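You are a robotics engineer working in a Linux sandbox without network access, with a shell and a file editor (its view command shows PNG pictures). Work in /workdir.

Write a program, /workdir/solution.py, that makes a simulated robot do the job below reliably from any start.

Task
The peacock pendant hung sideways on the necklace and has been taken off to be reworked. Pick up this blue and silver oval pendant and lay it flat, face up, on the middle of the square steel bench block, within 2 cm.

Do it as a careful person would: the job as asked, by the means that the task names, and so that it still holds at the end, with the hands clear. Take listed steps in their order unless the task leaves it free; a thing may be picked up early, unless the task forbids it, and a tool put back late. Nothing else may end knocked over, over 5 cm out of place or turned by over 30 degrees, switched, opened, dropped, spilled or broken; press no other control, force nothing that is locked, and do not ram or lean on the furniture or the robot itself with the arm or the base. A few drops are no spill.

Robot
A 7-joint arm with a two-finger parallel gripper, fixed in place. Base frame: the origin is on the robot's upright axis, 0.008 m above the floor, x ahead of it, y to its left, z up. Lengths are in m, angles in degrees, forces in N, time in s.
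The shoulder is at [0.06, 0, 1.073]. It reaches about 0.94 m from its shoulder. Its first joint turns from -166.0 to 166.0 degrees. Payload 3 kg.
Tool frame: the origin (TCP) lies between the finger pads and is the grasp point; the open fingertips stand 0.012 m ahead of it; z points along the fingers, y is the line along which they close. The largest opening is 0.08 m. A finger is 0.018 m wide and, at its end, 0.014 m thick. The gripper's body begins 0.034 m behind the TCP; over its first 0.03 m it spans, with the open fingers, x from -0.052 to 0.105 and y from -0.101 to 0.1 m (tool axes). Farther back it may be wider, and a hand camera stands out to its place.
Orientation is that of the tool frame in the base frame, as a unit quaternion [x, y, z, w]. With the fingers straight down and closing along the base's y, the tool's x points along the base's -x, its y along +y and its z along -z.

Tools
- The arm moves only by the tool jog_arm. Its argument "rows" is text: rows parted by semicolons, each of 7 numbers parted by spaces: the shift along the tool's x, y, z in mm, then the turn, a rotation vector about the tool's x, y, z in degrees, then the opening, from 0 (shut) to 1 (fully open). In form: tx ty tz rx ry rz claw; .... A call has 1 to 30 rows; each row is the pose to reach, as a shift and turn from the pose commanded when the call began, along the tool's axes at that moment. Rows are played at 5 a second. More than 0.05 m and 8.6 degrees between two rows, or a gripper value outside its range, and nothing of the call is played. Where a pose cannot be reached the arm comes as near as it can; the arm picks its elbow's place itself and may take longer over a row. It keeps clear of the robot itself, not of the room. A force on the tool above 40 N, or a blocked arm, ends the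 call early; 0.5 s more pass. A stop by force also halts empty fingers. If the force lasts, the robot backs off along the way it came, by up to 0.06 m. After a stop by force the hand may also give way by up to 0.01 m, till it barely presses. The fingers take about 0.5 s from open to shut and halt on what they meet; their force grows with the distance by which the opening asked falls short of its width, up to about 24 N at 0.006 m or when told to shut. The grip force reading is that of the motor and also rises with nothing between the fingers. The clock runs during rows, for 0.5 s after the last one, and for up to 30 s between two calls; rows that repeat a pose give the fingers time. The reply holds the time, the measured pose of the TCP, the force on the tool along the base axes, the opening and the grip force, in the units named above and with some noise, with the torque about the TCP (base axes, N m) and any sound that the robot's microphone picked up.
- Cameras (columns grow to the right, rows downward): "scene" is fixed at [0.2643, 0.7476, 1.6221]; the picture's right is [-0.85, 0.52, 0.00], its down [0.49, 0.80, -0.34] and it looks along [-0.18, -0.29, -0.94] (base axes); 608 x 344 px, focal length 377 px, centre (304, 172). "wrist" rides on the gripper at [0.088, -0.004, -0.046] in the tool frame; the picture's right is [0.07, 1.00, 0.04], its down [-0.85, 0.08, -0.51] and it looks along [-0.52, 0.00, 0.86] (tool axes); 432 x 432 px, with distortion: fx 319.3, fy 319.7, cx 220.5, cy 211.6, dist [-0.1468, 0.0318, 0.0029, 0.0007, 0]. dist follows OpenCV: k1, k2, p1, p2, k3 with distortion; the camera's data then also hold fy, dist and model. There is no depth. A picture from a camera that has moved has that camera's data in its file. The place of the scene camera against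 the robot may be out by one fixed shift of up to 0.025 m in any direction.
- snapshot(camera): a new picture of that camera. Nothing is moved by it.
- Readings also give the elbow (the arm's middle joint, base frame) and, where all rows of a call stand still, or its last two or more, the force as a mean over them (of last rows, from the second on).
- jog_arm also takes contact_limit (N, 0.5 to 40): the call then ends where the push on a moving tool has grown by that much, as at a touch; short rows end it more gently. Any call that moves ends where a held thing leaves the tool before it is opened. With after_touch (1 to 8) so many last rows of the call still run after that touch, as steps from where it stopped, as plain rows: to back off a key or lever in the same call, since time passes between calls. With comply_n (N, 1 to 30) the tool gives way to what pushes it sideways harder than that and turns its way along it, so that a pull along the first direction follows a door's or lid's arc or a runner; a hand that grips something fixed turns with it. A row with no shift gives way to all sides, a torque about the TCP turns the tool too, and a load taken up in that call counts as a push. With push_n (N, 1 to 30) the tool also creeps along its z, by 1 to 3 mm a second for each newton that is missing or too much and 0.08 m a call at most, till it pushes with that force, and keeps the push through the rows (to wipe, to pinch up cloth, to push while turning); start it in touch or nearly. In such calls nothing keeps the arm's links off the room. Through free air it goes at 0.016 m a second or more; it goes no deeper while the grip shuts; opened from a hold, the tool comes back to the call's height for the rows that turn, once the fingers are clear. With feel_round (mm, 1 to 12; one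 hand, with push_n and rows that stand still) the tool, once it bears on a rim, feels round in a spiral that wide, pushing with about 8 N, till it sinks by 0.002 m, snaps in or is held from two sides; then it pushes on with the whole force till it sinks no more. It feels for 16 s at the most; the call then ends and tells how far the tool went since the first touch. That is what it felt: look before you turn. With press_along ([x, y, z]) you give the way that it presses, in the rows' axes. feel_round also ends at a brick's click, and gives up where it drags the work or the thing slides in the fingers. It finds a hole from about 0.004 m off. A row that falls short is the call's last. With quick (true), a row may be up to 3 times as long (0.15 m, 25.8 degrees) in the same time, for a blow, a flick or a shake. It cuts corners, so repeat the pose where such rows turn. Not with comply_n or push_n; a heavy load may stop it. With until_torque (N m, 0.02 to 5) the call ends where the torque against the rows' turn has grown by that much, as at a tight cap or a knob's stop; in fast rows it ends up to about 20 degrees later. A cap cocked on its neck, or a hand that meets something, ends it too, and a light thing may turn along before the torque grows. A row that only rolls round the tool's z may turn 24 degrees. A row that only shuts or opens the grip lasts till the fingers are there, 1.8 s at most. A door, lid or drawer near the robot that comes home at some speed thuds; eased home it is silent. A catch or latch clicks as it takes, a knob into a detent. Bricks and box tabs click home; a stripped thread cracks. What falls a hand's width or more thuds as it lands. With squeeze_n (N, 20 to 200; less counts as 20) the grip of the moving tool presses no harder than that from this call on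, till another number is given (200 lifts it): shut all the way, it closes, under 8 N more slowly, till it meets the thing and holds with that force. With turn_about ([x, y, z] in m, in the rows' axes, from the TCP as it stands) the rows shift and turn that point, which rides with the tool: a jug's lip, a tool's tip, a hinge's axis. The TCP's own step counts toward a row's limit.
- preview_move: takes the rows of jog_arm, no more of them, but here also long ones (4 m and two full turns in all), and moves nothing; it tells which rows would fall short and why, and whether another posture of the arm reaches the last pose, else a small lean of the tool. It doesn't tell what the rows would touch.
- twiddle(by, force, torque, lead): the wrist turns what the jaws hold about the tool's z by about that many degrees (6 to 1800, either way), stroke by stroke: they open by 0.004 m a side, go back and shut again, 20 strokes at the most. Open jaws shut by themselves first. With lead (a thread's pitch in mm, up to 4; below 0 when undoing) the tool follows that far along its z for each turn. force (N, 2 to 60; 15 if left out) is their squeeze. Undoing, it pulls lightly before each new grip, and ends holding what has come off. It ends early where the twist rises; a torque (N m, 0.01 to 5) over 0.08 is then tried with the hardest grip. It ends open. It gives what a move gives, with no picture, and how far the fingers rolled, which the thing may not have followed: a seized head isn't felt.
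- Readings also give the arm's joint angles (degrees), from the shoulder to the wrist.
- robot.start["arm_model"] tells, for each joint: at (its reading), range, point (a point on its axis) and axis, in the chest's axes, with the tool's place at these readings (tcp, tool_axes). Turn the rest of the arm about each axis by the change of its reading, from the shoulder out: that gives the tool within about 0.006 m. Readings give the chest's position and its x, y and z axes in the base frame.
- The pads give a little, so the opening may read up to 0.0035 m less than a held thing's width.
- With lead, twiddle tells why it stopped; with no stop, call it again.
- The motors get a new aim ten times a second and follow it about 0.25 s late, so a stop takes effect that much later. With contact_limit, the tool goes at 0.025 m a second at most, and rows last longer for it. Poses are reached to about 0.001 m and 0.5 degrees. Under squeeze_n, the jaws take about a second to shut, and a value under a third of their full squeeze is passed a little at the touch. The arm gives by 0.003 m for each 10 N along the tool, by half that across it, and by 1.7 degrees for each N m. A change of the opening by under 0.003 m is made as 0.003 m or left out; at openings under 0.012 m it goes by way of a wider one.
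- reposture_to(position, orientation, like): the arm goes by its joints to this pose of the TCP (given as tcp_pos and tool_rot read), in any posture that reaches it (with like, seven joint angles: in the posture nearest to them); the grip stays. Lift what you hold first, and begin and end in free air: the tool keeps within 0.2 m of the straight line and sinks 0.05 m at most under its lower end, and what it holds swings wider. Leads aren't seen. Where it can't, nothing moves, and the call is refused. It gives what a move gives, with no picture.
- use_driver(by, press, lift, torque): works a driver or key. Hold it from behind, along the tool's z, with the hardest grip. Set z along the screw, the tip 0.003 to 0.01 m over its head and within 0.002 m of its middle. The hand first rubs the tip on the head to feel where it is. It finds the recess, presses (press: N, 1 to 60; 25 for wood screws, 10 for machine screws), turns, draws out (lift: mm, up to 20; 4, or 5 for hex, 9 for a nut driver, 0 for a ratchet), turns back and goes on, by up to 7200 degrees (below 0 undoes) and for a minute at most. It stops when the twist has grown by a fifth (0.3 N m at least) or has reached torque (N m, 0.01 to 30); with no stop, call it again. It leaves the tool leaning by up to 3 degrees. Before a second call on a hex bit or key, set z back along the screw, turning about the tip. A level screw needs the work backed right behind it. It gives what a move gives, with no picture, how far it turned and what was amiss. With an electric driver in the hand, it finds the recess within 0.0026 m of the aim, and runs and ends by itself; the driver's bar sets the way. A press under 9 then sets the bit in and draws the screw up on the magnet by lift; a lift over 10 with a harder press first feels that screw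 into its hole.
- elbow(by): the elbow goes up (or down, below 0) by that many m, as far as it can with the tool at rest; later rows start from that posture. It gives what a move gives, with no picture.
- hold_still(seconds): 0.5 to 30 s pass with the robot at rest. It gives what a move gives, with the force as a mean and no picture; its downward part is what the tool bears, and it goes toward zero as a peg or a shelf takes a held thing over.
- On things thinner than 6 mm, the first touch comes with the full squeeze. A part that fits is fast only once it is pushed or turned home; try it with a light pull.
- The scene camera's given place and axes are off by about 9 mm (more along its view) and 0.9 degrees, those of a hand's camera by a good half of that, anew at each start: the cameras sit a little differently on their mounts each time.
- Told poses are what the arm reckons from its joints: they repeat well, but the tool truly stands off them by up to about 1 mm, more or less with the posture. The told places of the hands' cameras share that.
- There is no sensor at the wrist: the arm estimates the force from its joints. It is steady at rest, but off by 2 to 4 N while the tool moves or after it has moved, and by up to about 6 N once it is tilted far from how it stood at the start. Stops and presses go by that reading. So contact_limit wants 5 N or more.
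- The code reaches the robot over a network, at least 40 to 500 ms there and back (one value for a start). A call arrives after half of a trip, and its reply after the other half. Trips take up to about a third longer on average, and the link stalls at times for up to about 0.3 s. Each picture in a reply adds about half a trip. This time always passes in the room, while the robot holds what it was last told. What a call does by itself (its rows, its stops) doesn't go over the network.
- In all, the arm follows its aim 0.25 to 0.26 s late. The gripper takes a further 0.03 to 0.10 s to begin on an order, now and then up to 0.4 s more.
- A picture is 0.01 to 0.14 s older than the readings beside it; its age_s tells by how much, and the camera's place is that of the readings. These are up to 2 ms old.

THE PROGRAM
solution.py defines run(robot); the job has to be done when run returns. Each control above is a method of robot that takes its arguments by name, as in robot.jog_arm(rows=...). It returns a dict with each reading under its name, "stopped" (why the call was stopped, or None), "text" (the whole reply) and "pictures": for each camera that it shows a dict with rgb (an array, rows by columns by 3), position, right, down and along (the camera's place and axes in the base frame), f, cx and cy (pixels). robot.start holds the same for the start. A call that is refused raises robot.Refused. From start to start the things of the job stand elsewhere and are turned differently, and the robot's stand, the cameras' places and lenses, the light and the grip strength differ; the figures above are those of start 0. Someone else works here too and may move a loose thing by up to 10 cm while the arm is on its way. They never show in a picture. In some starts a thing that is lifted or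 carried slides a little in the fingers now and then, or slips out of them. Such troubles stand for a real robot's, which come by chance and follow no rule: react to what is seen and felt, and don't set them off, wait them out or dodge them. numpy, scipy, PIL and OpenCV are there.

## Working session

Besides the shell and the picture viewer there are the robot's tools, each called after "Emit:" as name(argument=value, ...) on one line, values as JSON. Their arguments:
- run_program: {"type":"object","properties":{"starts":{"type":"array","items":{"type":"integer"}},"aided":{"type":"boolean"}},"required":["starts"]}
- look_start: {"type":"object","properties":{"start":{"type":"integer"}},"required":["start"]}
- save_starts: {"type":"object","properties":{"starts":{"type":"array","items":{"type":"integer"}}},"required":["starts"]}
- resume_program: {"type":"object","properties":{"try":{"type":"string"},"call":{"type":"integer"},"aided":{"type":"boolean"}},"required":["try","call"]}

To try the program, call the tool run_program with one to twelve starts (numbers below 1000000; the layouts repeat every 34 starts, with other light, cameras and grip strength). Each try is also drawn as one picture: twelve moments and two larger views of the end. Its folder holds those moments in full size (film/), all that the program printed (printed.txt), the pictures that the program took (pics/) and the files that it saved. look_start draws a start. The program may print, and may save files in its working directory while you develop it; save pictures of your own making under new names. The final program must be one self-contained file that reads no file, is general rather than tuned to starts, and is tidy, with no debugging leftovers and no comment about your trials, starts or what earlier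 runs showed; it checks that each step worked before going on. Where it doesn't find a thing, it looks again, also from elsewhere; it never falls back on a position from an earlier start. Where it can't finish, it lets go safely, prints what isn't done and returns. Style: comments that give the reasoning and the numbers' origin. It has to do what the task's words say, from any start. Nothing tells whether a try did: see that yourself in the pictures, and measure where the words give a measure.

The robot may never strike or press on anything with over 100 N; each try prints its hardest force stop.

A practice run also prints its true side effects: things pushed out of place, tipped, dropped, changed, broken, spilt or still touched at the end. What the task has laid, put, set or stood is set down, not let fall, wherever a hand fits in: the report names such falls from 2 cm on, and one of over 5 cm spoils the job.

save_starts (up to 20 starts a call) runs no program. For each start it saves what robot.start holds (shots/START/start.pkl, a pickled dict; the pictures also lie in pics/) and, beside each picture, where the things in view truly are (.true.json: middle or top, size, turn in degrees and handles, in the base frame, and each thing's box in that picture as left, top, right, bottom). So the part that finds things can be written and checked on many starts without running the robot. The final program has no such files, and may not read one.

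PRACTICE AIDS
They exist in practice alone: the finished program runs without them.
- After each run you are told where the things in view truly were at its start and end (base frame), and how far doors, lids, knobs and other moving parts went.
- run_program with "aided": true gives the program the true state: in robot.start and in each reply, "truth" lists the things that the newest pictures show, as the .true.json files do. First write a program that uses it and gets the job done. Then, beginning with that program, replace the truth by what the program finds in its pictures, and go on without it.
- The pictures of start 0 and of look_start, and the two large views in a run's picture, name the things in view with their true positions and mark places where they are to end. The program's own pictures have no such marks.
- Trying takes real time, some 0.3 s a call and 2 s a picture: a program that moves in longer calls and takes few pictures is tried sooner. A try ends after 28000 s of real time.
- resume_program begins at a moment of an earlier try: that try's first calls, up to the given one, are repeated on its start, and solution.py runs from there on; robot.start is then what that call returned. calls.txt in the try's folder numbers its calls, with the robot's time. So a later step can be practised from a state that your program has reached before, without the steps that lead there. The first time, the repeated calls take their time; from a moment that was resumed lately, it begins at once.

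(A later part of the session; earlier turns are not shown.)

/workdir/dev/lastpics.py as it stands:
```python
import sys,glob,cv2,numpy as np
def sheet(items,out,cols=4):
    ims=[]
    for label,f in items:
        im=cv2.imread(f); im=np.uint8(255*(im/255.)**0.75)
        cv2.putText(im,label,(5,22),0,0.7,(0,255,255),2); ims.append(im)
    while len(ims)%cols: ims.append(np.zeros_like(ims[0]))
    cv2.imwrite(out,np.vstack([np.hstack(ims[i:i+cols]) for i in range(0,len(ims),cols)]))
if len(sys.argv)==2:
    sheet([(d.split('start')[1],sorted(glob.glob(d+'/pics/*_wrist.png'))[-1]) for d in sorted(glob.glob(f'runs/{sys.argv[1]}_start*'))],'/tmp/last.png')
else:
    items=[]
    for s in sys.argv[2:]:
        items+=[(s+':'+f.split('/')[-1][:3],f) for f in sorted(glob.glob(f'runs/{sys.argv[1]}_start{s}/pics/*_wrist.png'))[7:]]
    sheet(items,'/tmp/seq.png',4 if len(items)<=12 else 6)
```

Emit:
run_program(starts=[541,535,1039,1198])

```text
start 541: the program ran to its end; ended at 73 s after 39 calls; force stops 0; side effects: none; picture: runs/067_start541/film.png
truly, at the start (base frame, m): peacock pendant middle [0.153, 0.642, 0.756], turned -115.0 degrees; bench block face top [0.367, 0.647, 0.77], turned -49.0 degrees; steel bench block middle [0.367, 0.647, 0.76], turned -43.0 degrees; copper disc middle [0.313, 0.717, 0.751], turned -28.0 degrees; turquoise bead middle [0.46, 0.588, 0.755], turned 6.0 degrees; copper disc middle [0.373, 0.736, 0.751], turned -37.0 degrees
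truly, at the end (base frame, m): peacock pendant middle [0.366, 0.644, 0.775], turned -26.0 degrees; steel bench block middle [0.367, 0.647, 0.76], turned -43.0 degrees; turquoise bead middle [0.46, 0.588, 0.755], turned 6.0 degrees; copper disc middle [0.313, 0.717, 0.751], turned -28.0 degrees; copper disc middle [0.373, 0.736, 0.751], turned -37.0 degrees; copper disc middle [0.412, 0.734, 0.751], turned -59.0 degrees; flat-nose pliers handle middle [0.558, 0.515, 0.755], turned to -0.0 degrees (shut 17.0, open 0.0); caliper slide middle [0.429, 0.799, 0.757], slid to 0.022 (shut 0.0, open 0.1); digital caliper middle [0.448, 0.775, 0.755], turned -28.0 degrees; chasing hammer middle [0.247, 0.811, 0.763], turned 30.0 degrees; bead box lid middle [0.66, 0.77, 0.839], turned to 105.0 degrees (shut 0.0, open 105.0); bead organiser box middle [0.674, 0.689, 0.764], turned 11.0 degrees; chain-nose pliers middle [0.65, 0.295, 0.755], turned -84.0 degrees
truly, parts that move: flat-nose pliers handle turns from 17 (shut) to 0 (open) degrees: -0 at the start, -0 to -0 on the way, -0 at the end; caliper slide slides from 0 (shut) to 100 (open) mm: 22 at the start, 22 to 22 on the way, 22 at the end; bead box lid turns from 0 (shut) to 105 (open) degrees: 105 at the start, 105 to 105 on the way, 105 at the end; chain-nose pliers handle turns from 17 (shut) to 0 (open) degrees: -0 at the start, -0 to -0 on the way, -0 at the end
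Done: the pendant lies face up on the middle of the bench block.

start 535: the program ran to its end; ended at 79 s after 51 calls; force stops 0; side effects: none; picture: runs/067_start535/film.png
truly, at the start (base frame, m): peacock pendant middle [0.461, 0.384, 0.772], turned -21.0 degrees; bench block face top [0.373, 0.617, 0.785], turned -34.0 degrees; chain-nose pliers middle [0.617, 0.302, 0.77], turned -10.0 degrees; chain-nose pliers handle middle [0.615, 0.338, 0.77], turned to -0.0 degrees (shut 17.0, open 0.0); flat-nose pliers middle [0.539, 0.477, 0.77], turned 62.0 degrees; flat-nose pliers handle middle [0.506, 0.486, 0.77], turned to -0.0 degrees (shut 17.0, open 0.0)
truly, at the end (base frame, m): peacock pendant middle [0.371, 0.615, 0.791], turned 68.0 degrees; bench block face top [0.372, 0.616, 0.785], turned -34.0 degrees; steel bench block middle [0.372, 0.616, 0.775], turned -28.0 degrees; turquoise bead middle [0.447, 0.576, 0.77], turned 34.0 degrees; copper disc middle [0.268, 0.675, 0.767], turned -102.0 degrees; flat-nose pliers handle middle [0.506, 0.486, 0.77], turned to -0.0 degrees (shut 17.0, open 0.0); copper disc middle [0.392, 0.707, 0.767], turned -66.0 degrees; copper disc middle [0.293, 0.738, 0.767], turned -55.0 degrees; flat-nose pliers middle [0.539, 0.477, 0.77], turned 62.0 degrees; digital caliper middle [0.441, 0.781, 0.77], turned -34.0 degrees; caliper slide middle [0.425, 0.807, 0.772], slid to 0.022 (shut 0.0, open 0.1); chasing hammer middle [0.223, 0.764, 0.778], turned 45.0 degrees; tiger eye bead middle [0.615, 0.638, 0.776], turned 29.0 degrees; tiger eye bead middle [0.635, 0.647, 0.776], turned 76.0 degrees; bead organiser box middle [0.655, 0.631, 0.78], turned -18.0 degrees; chain-nose pliers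 handle middle [0.615, 0.338, 0.77], turned to -0.0 degrees (shut 17.0, open 0.0)
truly, parts that move: chain-nose pliers handle turns from 17 (shut) to 0 (open) degrees: -0 at the start, -0 to -0 on the way, -0 at the end; flat-nose pliers handle turns from 17 (shut) to 0 (open) degrees: -0 at the start, -0 to -0 on the way, -0 at the end; caliper slide slides from 0 (shut) to 100 (open) mm: 22 at the start, 22 to 22 on the way, 22 at the end; bead box catch turns from 0 (shut) to 30 (open) degrees: -0 at the start, -0 to -0 on the way, -0 at the end; bead box lid turns from 0 (shut) to 105 (open) degrees: 105 at the start, 105 to 105 on the way, 105 at the end
Done: the pendant lies face up on the middle of the bench block.

start 1039: the program ran to its end; ended at 73 s after 46 calls; force stops 0; side effects: none; picture: runs/067_start1039/film.png
truly, at the start (base frame, m): peacock pendant middle [0.1, 0.607, 0.76], turned 95.0 degrees; bench block face top [0.276, 0.702, 0.774], turned -52.0 degrees; copper disc middle [0.187, 0.711, 0.755], turned -57.0 degrees; steel bench block middle [0.276, 0.702, 0.764], turned -46.0 degrees; copper disc middle [0.205, 0.738, 0.755], turned 13.0 degrees
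truly, at the end (base frame, m): peacock pendant middle [0.276, 0.702, 0.779], turned 162.0 degrees; bench block face top [0.276, 0.702, 0.774], turned -52.0 degrees; steel bench block middle [0.276, 0.702, 0.764], turned -46.0 degrees; turquoise bead middle [0.378, 0.548, 0.759], turned 57.0 degrees; copper disc middle [0.187, 0.711, 0.755], turned -57.0 degrees; copper disc middle [0.205, 0.738, 0.755], turned 13.0 degrees; carnelian bead middle [0.393, 0.67, 0.759], turned -101.0 degrees; flat-nose pliers middle [0.477, 0.59, 0.759], turned -13.0 degrees; copper disc middle [0.263, 0.795, 0.755], turned -3.0 degrees; flat-nose pliers handle middle [0.478, 0.626, 0.759], turned to -0.0 degrees (shut 17.0, open 0.0); digital caliper middle [0.362, 0.821, 0.759], turned -58.0 degrees; caliper slide middle [0.357, 0.851, 0.761], slid to 0.022 (shut 0.0, open 0.1); stone bead link middle [0.52, 0.738, 0.763], turned -76.0 degrees; stone bead link middle [0.536, 0.739, 0.763], turned -101.0 degrees; turquoise bead middle [0.56, 0.725, 0.764], turned 102.0 degrees; chain-nose pliers handle middle [0.581, 0.485, 0.759], turned to -0.0 degrees (shut 17.0, open 0.0)
truly, parts that move: flat-nose pliers handle turns from 17 (shut) to 0 (open) degrees: -0 at the start, -0 to -0 on the way, -0 at the end; caliper slide slides from 0 (shut) to 100 (open) mm: 22 at the start, 22 to 22 on the way, 22 at the end; chain-nose pliers handle turns from 17 (shut) to 0 (open) degrees: -0 at the start, -0 to -0 on the way, -0 at the end; bead box catch turns from 0 (shut) to 30 (open) degrees: -0 at the start, -0 to -0 on the way, -0 at the end; bead box lid turns from 0 (shut) to 105 (open) degrees: 92.5 at the start, 92.5 to 92.5 on the way, 92.5 at the end
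Done: the pendant lies face up on the middle of the bench block.

start 1198: the program ran to its end; ended at 72 s after 39 calls; force stops 0; side effects: none; picture: runs/067_start1198/film.png
truly, at the start (base frame, m): peacock pendant middle [0.071, 0.612, 0.761], turned -64.0 degrees; bench block face top [0.269, 0.713, 0.774], turned -35.0 degrees; copper disc middle [0.2, 0.674, 0.756], turned -2.0 degrees; steel bench block middle [0.269, 0.713, 0.765], turned -29.0 degrees; flat-nose pliers middle [0.452, 0.535, 0.76], turned 2.0 degrees
truly, at the end (base frame, m): peacock pendant middle [0.269, 0.714, 0.78], turned -32.0 degrees; bench block face top [0.269, 0.713, 0.774], turned -35.0 degrees; copper disc middle [0.2, 0.674, 0.756], turned -2.0 degrees; steel bench block middle [0.269, 0.713, 0.765], turned -29.0 degrees; carnelian bead middle [0.344, 0.709, 0.759], turned -49.0 degrees; turquoise bead middle [0.395, 0.661, 0.759], turned 35.0 degrees; flat-nose pliers middle [0.452, 0.535, 0.76], turned 2.0 degrees; flat-nose pliers handle middle [0.443, 0.57, 0.76], turned to -0.0 degrees (shut 17.0, open 0.0); copper disc middle [0.305, 0.781, 0.756], turned -26.0 degrees; copper disc middle [0.183, 0.791, 0.756], turned -4.0 degrees; howlite bead middle [0.462, 0.728, 0.763], turned 2.0 degrees; howlite bead middle [0.462, 0.745, 0.763], turned 143.0 degrees; jasper bead middle [0.46, 0.766, 0.764], turned 2.0 degrees; howlite bead middle [0.477, 0.744, 0.763], turned 49.0 degrees; howlite bead middle [0.493, 0.729, 0.763], turned 96.0 degrees; jasper bead middle [0.46, 0.783, 0.764], turned 143.0 degrees
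truly, parts that move: flat-nose pliers handle turns from 17 (shut) to 0 (open) degrees: -0 at the start, -0 to -0 on the way, -0 at the end; chain-nose pliers handle turns from 17 (shut) to 0 (open) degrees: -0 at the start, -0 to -0 on the way, -0 at the end; caliper slide slides from 0 (shut) to 100 (open) mm: 22 at the start, 22 to 22 on the way, 22 at the end
Done: the pendant lies face up on the middle of the bench block.
```

```bash
cd /workdir && cp dev/main.py solution.py && python dev/summ.py 067; tail -22 runs/067_start535/log.txt | cut -c1-220; python dev/lastpics.py 067
```

```text
535 V6:0.462,0.383,h70,o0.67,b0.43 V7:0.462,0.383,h69,o0.75,b0.47 G(0,0,0.007) pick:True w0.0205 SLIP carry:F w0.0000 V9:0.368,0.619,h65,o0.63,b0.93 V10:0.368,0.619,h67,o0.71,b0.95 G(0,0,0.007) EDGE:1 carry:T w0.0099 LAY set V13:0.373,0.615,h158,o0.56,b0.36
541 V6:NONE V7:NONE V8:NONE V9:0.153,0.641,h154,o0.44,b0.36 V10:0.153,0.641,h155,o0.54,b0.24 G(0,0,0.007) pick:True w0.0204 carry:T w0.0204 set V13:0.365,0.645,h68,o0.45,b0.15
1039 V6:NONE V7:NONE V8:NONE V9:0.102,0.607,h12,o0.50,b0.21 V10:0.100,0.607,h188,o0.59,b0.07 G(0,0,0.007) V11:NONE V12:0.169,0.551,h10,o0.51,b0.29 V13:0.169,0.551,h13,o0.63,b0.09 G(0,0,0.007) pick:True w0.0204 carry:T w0.0204 set V16:0.277,0.702,h73,o0.71,b0.16
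1198 V6:NONE V7:NONE V8:0.070,0.612,h29,o0.59,b0.37 V9:0.070,0.612,h30,o0.62,b0.42 G(0,0,0.007) pick:True w0.0205 carry:T w0.0201 set V12:0.268,0.713,h61,o0.67,b0.43
play (6) -> True t59.6 [0.3689, 0.6183, 0.8011] h67 w0.0099 F[-1.1, 1.3, 0.3]  
stand_on_edge  -> 1 
play (3) -> True t61.0 [0.3688, 0.6182, 0.8131] h67 w0.0099 F[-1.3, 2.0, -0.6]  
play (2) -> True t62.0 [0.3744, 0.6157, 0.8117] h63 w0.0099 F[-2.0, 0.9, -0.3]  
look  -> V12 
block_in_place (V12,Block([0.3741 0.6157],60,0.7845,0.5282)) -> True 
carry_to_block  -> True 
play (2) -> True t63.2 [0.3747, 0.6156, 0.8128] h63 w0.0099 F[-2.8, 0.6, -0.4]  
play (14) -> True t66.6 [0.3737, 0.6157, 0.813] h153 w0.0099 F[-0.5, 2.2, -0.1]  
play (4) -> True t68.0 [0.3747, 0.6155, 0.8121] h153 w0.0099 F[-0.4, 2.2, -0.7]  
play (18) -> False t70.0 [0.3753, 0.6159, 0.8039] h153 w0.0099 F[-3.0, 0.3, 2.8] stopped in row 7: the force on the tool changed by as much a 
play (1) -> True t70.8 [0.3739, 0.6154, 0.8048] h153 w0.0099 F[-2.1, 2.8, -0.2]  
play (11) -> True t73.8 [0.3738, 0.6147, 0.8087] h153 w0.0311 F[-1.0, 2.3, -0.7]  
lay_over  -> None 
set_down  -> None 
play (3) -> True t75.0 [0.3666, 0.5992, 0.8518] h153 w0.0340 F[-1.1, 1.9, -0.3]  
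play (4) -> True t76.4 [0.374, 0.6149, 0.9048] h153 w0.0340 F[-0.6, 1.8, 0.4]  
look  -> V13 
block_in (,V13) -> Block([0.3738 0.6164],60,0.7845,0.5423) 
pendant_in (,V13) -> Pendant([0.3728 0.6148],0.7845,158.1,0.5642,0.3648,0.3934) 
centred  -> True 
play (4) -> True t79.4 [0.3333, 0.5344, 0.9656] h153 w0.0340 F[-0.8, 1.6, 0.6]  
```

View /tmp/last.png

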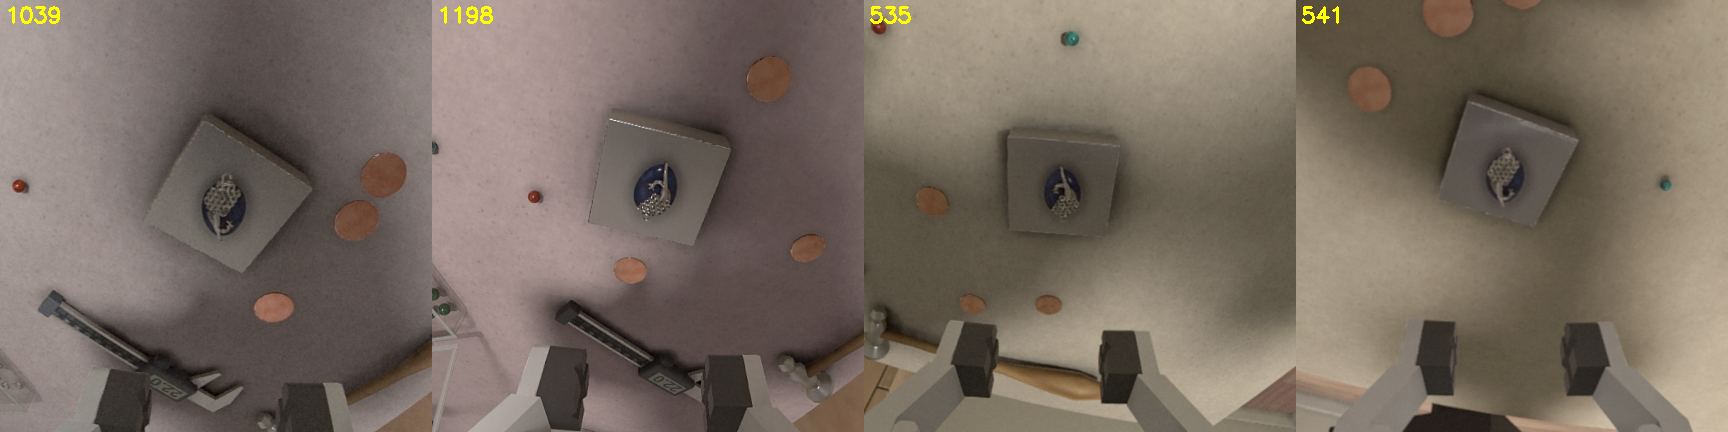

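```bash
cd /workdir && cp dev/main.py dev/main_v11.py; paste <(tail -15 runs/065_start535/calls.txt) <(tail -15 runs/065_start538/calls.txt); cat > solution.py <<'E'
def run(robot):
    print(robot.start["text"][:700])
E
```

```text
20 27.8 s snapshot	20 28.4 s snapshot
21 31.4 s jog_arm	21 32.2 s jog_arm
22 32.2 s jog_arm	22 33.0 s jog_arm
23 34.8 s jog_arm	23 35.4 s jog_arm
24 37.0 s jog_arm	24 37.1 s jog_arm
25 38.4 s jog_arm	25 38.6 s jog_arm
26 40.9 s jog_arm	26 40.2 s jog_arm
27 41.0 s snapshot	27 40.3 s snapshot
28 45.0 s jog_arm	28 44.3 s jog_arm
29 45.8 s jog_arm	29 45.1 s jog_arm
30 47.4 s jog_arm	30 46.9 s jog_arm
31 48.6 s jog_arm	31 48.2 s jog_arm
32 49.8 s jog_arm	32 49.4 s jog_arm
33 50.0 s snapshot	33 49.5 s snapshot
34 52.7 s jog_arm	34 52.4 s jog_arm
```

Emit:
resume_program(try="065_start535", call=28)

```text
start 535: the program ran to its end; ended at 45 s after 0 calls; force stops 1, the hardest at 40 N; side effects: pendant is still touched; picture: runs/068_start535/film.png
truly, at the start (base frame, m): peacock pendant middle [0.461, 0.384, 0.772], turned -21.0 degrees; bench block face top [0.373, 0.617, 0.785], turned -34.0 degrees; chain-nose pliers middle [0.617, 0.302, 0.77], turned -10.0 degrees; chain-nose pliers handle middle [0.615, 0.338, 0.77], turned to -0.0 degrees (shut 17.0, open 0.0); flat-nose pliers middle [0.539, 0.477, 0.77], turned 62.0 degrees; flat-nose pliers handle middle [0.506, 0.486, 0.77], turned to -0.0 degrees (shut 17.0, open 0.0)
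truly, at the end (base frame, m): peacock pendant middle [0.374, 0.616, 0.791], turned -25.0 degrees; bench block face top [0.373, 0.617, 0.785], turned -34.0 degrees; steel bench block middle [0.373, 0.617, 0.775], turned -28.0 degrees; turquoise bead middle [0.447, 0.576, 0.77], turned 34.0 degrees; copper disc middle [0.392, 0.707, 0.767], turned -66.0 degrees; copper disc middle [0.268, 0.675, 0.767], turned -102.0 degrees; carnelian bead middle [0.499, 0.67, 0.77], turned -68.0 degrees; copper disc middle [0.293, 0.738, 0.767], turned -55.0 degrees; flat-nose pliers handle middle [0.506, 0.486, 0.77], turned to -0.0 degrees (shut 17.0, open 0.0); digital caliper middle [0.441, 0.781, 0.77], turned -34.0 degrees; caliper slide middle [0.425, 0.807, 0.772], slid to 0.022 (shut 0.0, open 0.1); flat-nose pliers middle [0.539, 0.477, 0.77], turned 62.0 degrees; chasing hammer middle [0.223, 0.764, 0.778], turned 45.0 degrees; tiger eye bead middle [0.615, 0.638, 0.776], turned 29.0 degrees; tiger eye bead middle [0.635, 0.647, 0.776], turned 76.0 degrees; bead organiser box middle [0.655, 0.631, 0.78], turned -18.0 degrees
truly, parts that move: chain-nose pliers handle turns from 17 (shut) to 0 (open) degrees: -0 at the start, -0 to -0 on the way, -0 at the end; flat-nose pliers handle turns from 17 (shut) to 0 (open) degrees: -0 at the start, -0 to -0 on the way, -0 at the end; caliper slide slides from 0 (shut) to 100 (open) mm: 22 at the start, 22 to 22 on the way, 22 at the end; bead box catch turns from 0 (shut) to 30 (open) degrees: -0 at the start, -0 to -0 on the way, -0 at the end; bead box lid turns from 0 (shut) to 105 (open) degrees: 105 at the start, 105 to 105 on the way, 105 at the end
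time: 45.0
tcp_pos: [0.374, 0.6164, 0.7981]
tool_rot: [-0.522, 0.853, -0.002, 0.002]
ft_force: [0.1, 1.4, 0.0]
wrist_torque: [-0.19, 0.02, 0.09]
gripper_width: 0.0202
gripper_force: 32.0
joint angles: [65.1, 45.9, -2.4, 91.8, 2.1, 42.2, -1.0]
elbow: [0.1831, 0.2569, 1.2341]
joints allow a turn about the tool's z of: [140.0, -230.0]
chest position: [0.0001, -0.0001, 1.073]
chest axes: [[1.0, 0.0, 0.0], [0.0, 1.0, 0.0], [0.0, 0.0, 1.0]]
stops so far: 1, the hardest at 40 N
stopped in row 16: the force on the tool changed by as much as was asked; the commanded pose now lies on the row's line, as far along as the tool got
```

Emit:
resume_program(try="065_start535", call=30)

```text
start 535: the program ran to its end; ended at 47 s after 0 calls; force stops 0; side effects: none; picture: runs/069_start535/film.png
truly, at the start (base frame, m): peacock pendant middle [0.461, 0.384, 0.772], turned -21.0 degrees; bench block face top [0.373, 0.617, 0.785], turned -34.0 degrees; chain-nose pliers middle [0.617, 0.302, 0.77], turned -10.0 degrees; chain-nose pliers handle middle [0.615, 0.338, 0.77], turned to -0.0 degrees (shut 17.0, open 0.0); flat-nose pliers middle [0.539, 0.477, 0.77], turned 62.0 degrees; flat-nose pliers handle middle [0.506, 0.486, 0.77], turned to -0.0 degrees (shut 17.0, open 0.0)
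truly, at the end (base frame, m): peacock pendant middle [0.374, 0.616, 0.791], turned -25.0 degrees; bench block face top [0.373, 0.617, 0.785], turned -34.0 degrees; steel bench block middle [0.373, 0.617, 0.775], turned -28.0 degrees; turquoise bead middle [0.447, 0.576, 0.77], turned 34.0 degrees; copper disc middle [0.392, 0.707, 0.767], turned -66.0 degrees; copper disc middle [0.268, 0.675, 0.767], turned -102.0 degrees; copper disc middle [0.293, 0.738, 0.767], turned -55.0 degrees; flat-nose pliers handle middle [0.506, 0.486, 0.77], turned to -0.0 degrees (shut 17.0, open 0.0); digital caliper middle [0.441, 0.781, 0.77], turned -34.0 degrees; caliper slide middle [0.425, 0.807, 0.772], slid to 0.022 (shut 0.0, open 0.1); flat-nose pliers middle [0.539, 0.477, 0.77], turned 62.0 degrees; chasing hammer middle [0.223, 0.764, 0.778], turned 45.0 degrees; tiger eye bead middle [0.615, 0.638, 0.776], turned 29.0 degrees; tiger eye bead middle [0.635, 0.647, 0.776], turned 76.0 degrees; bead organiser box middle [0.655, 0.631, 0.78], turned -18.0 degrees; bead box lid middle [0.681, 0.712, 0.857], turned to 105.0 degrees (shut 0.0, open 105.0)
truly, parts that move: chain-nose pliers handle turns from 17 (shut) to 0 (open) degrees: -0 at the start, -0 to -0 on the way, -0 at the end; flat-nose pliers handle turns from 17 (shut) to 0 (open) degrees: -0 at the start, -0 to -0 on the way, -0 at the end; caliper slide slides from 0 (shut) to 100 (open) mm: 22 at the start, 22 to 22 on the way, 22 at the end; bead box lid turns from 0 (shut) to 105 (open) degrees: 105 at the start, 105 to 105 on the way, 105 at the end
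time: 47.4
tcp_pos: [0.3741, 0.6162, 0.7991]
tool_rot: [-0.522, 0.853, 0.003, 0.003]
ft_force: [-0.5, 1.9, 1.1]
mean force: [-0.47, 1.78, 0.7]
wrist_torque: [-0.19, -0.05, 0.05]
gripper_width: 0.034
gripper_force: 0.1
joint angles: [64.8, 45.7, -2.1, 92.2, 2.4, 41.8, -1.4]
elbow: [0.1838, 0.2551, 1.2352]
joints allow a turn about the tool's z of: [140.0, -230.0]
chest position: [0.0001, -0.0001, 1.073]
chest axes: [[1.0, 0.0, 0.0], [0.0, 1.0, 0.0], [0.0, 0.0, 1.0]]
stops so far: 1, the hardest at 40 N
```

```bash
cd /workdir && cp dev/main.py solution.py
```

```text
(no output)
```

```bash
cd /workdir && cmp dev/main.py solution.py && md5sum solution.py
```

```text
b71eddf85df4217cb4346d3889400ddc  solution.py
```

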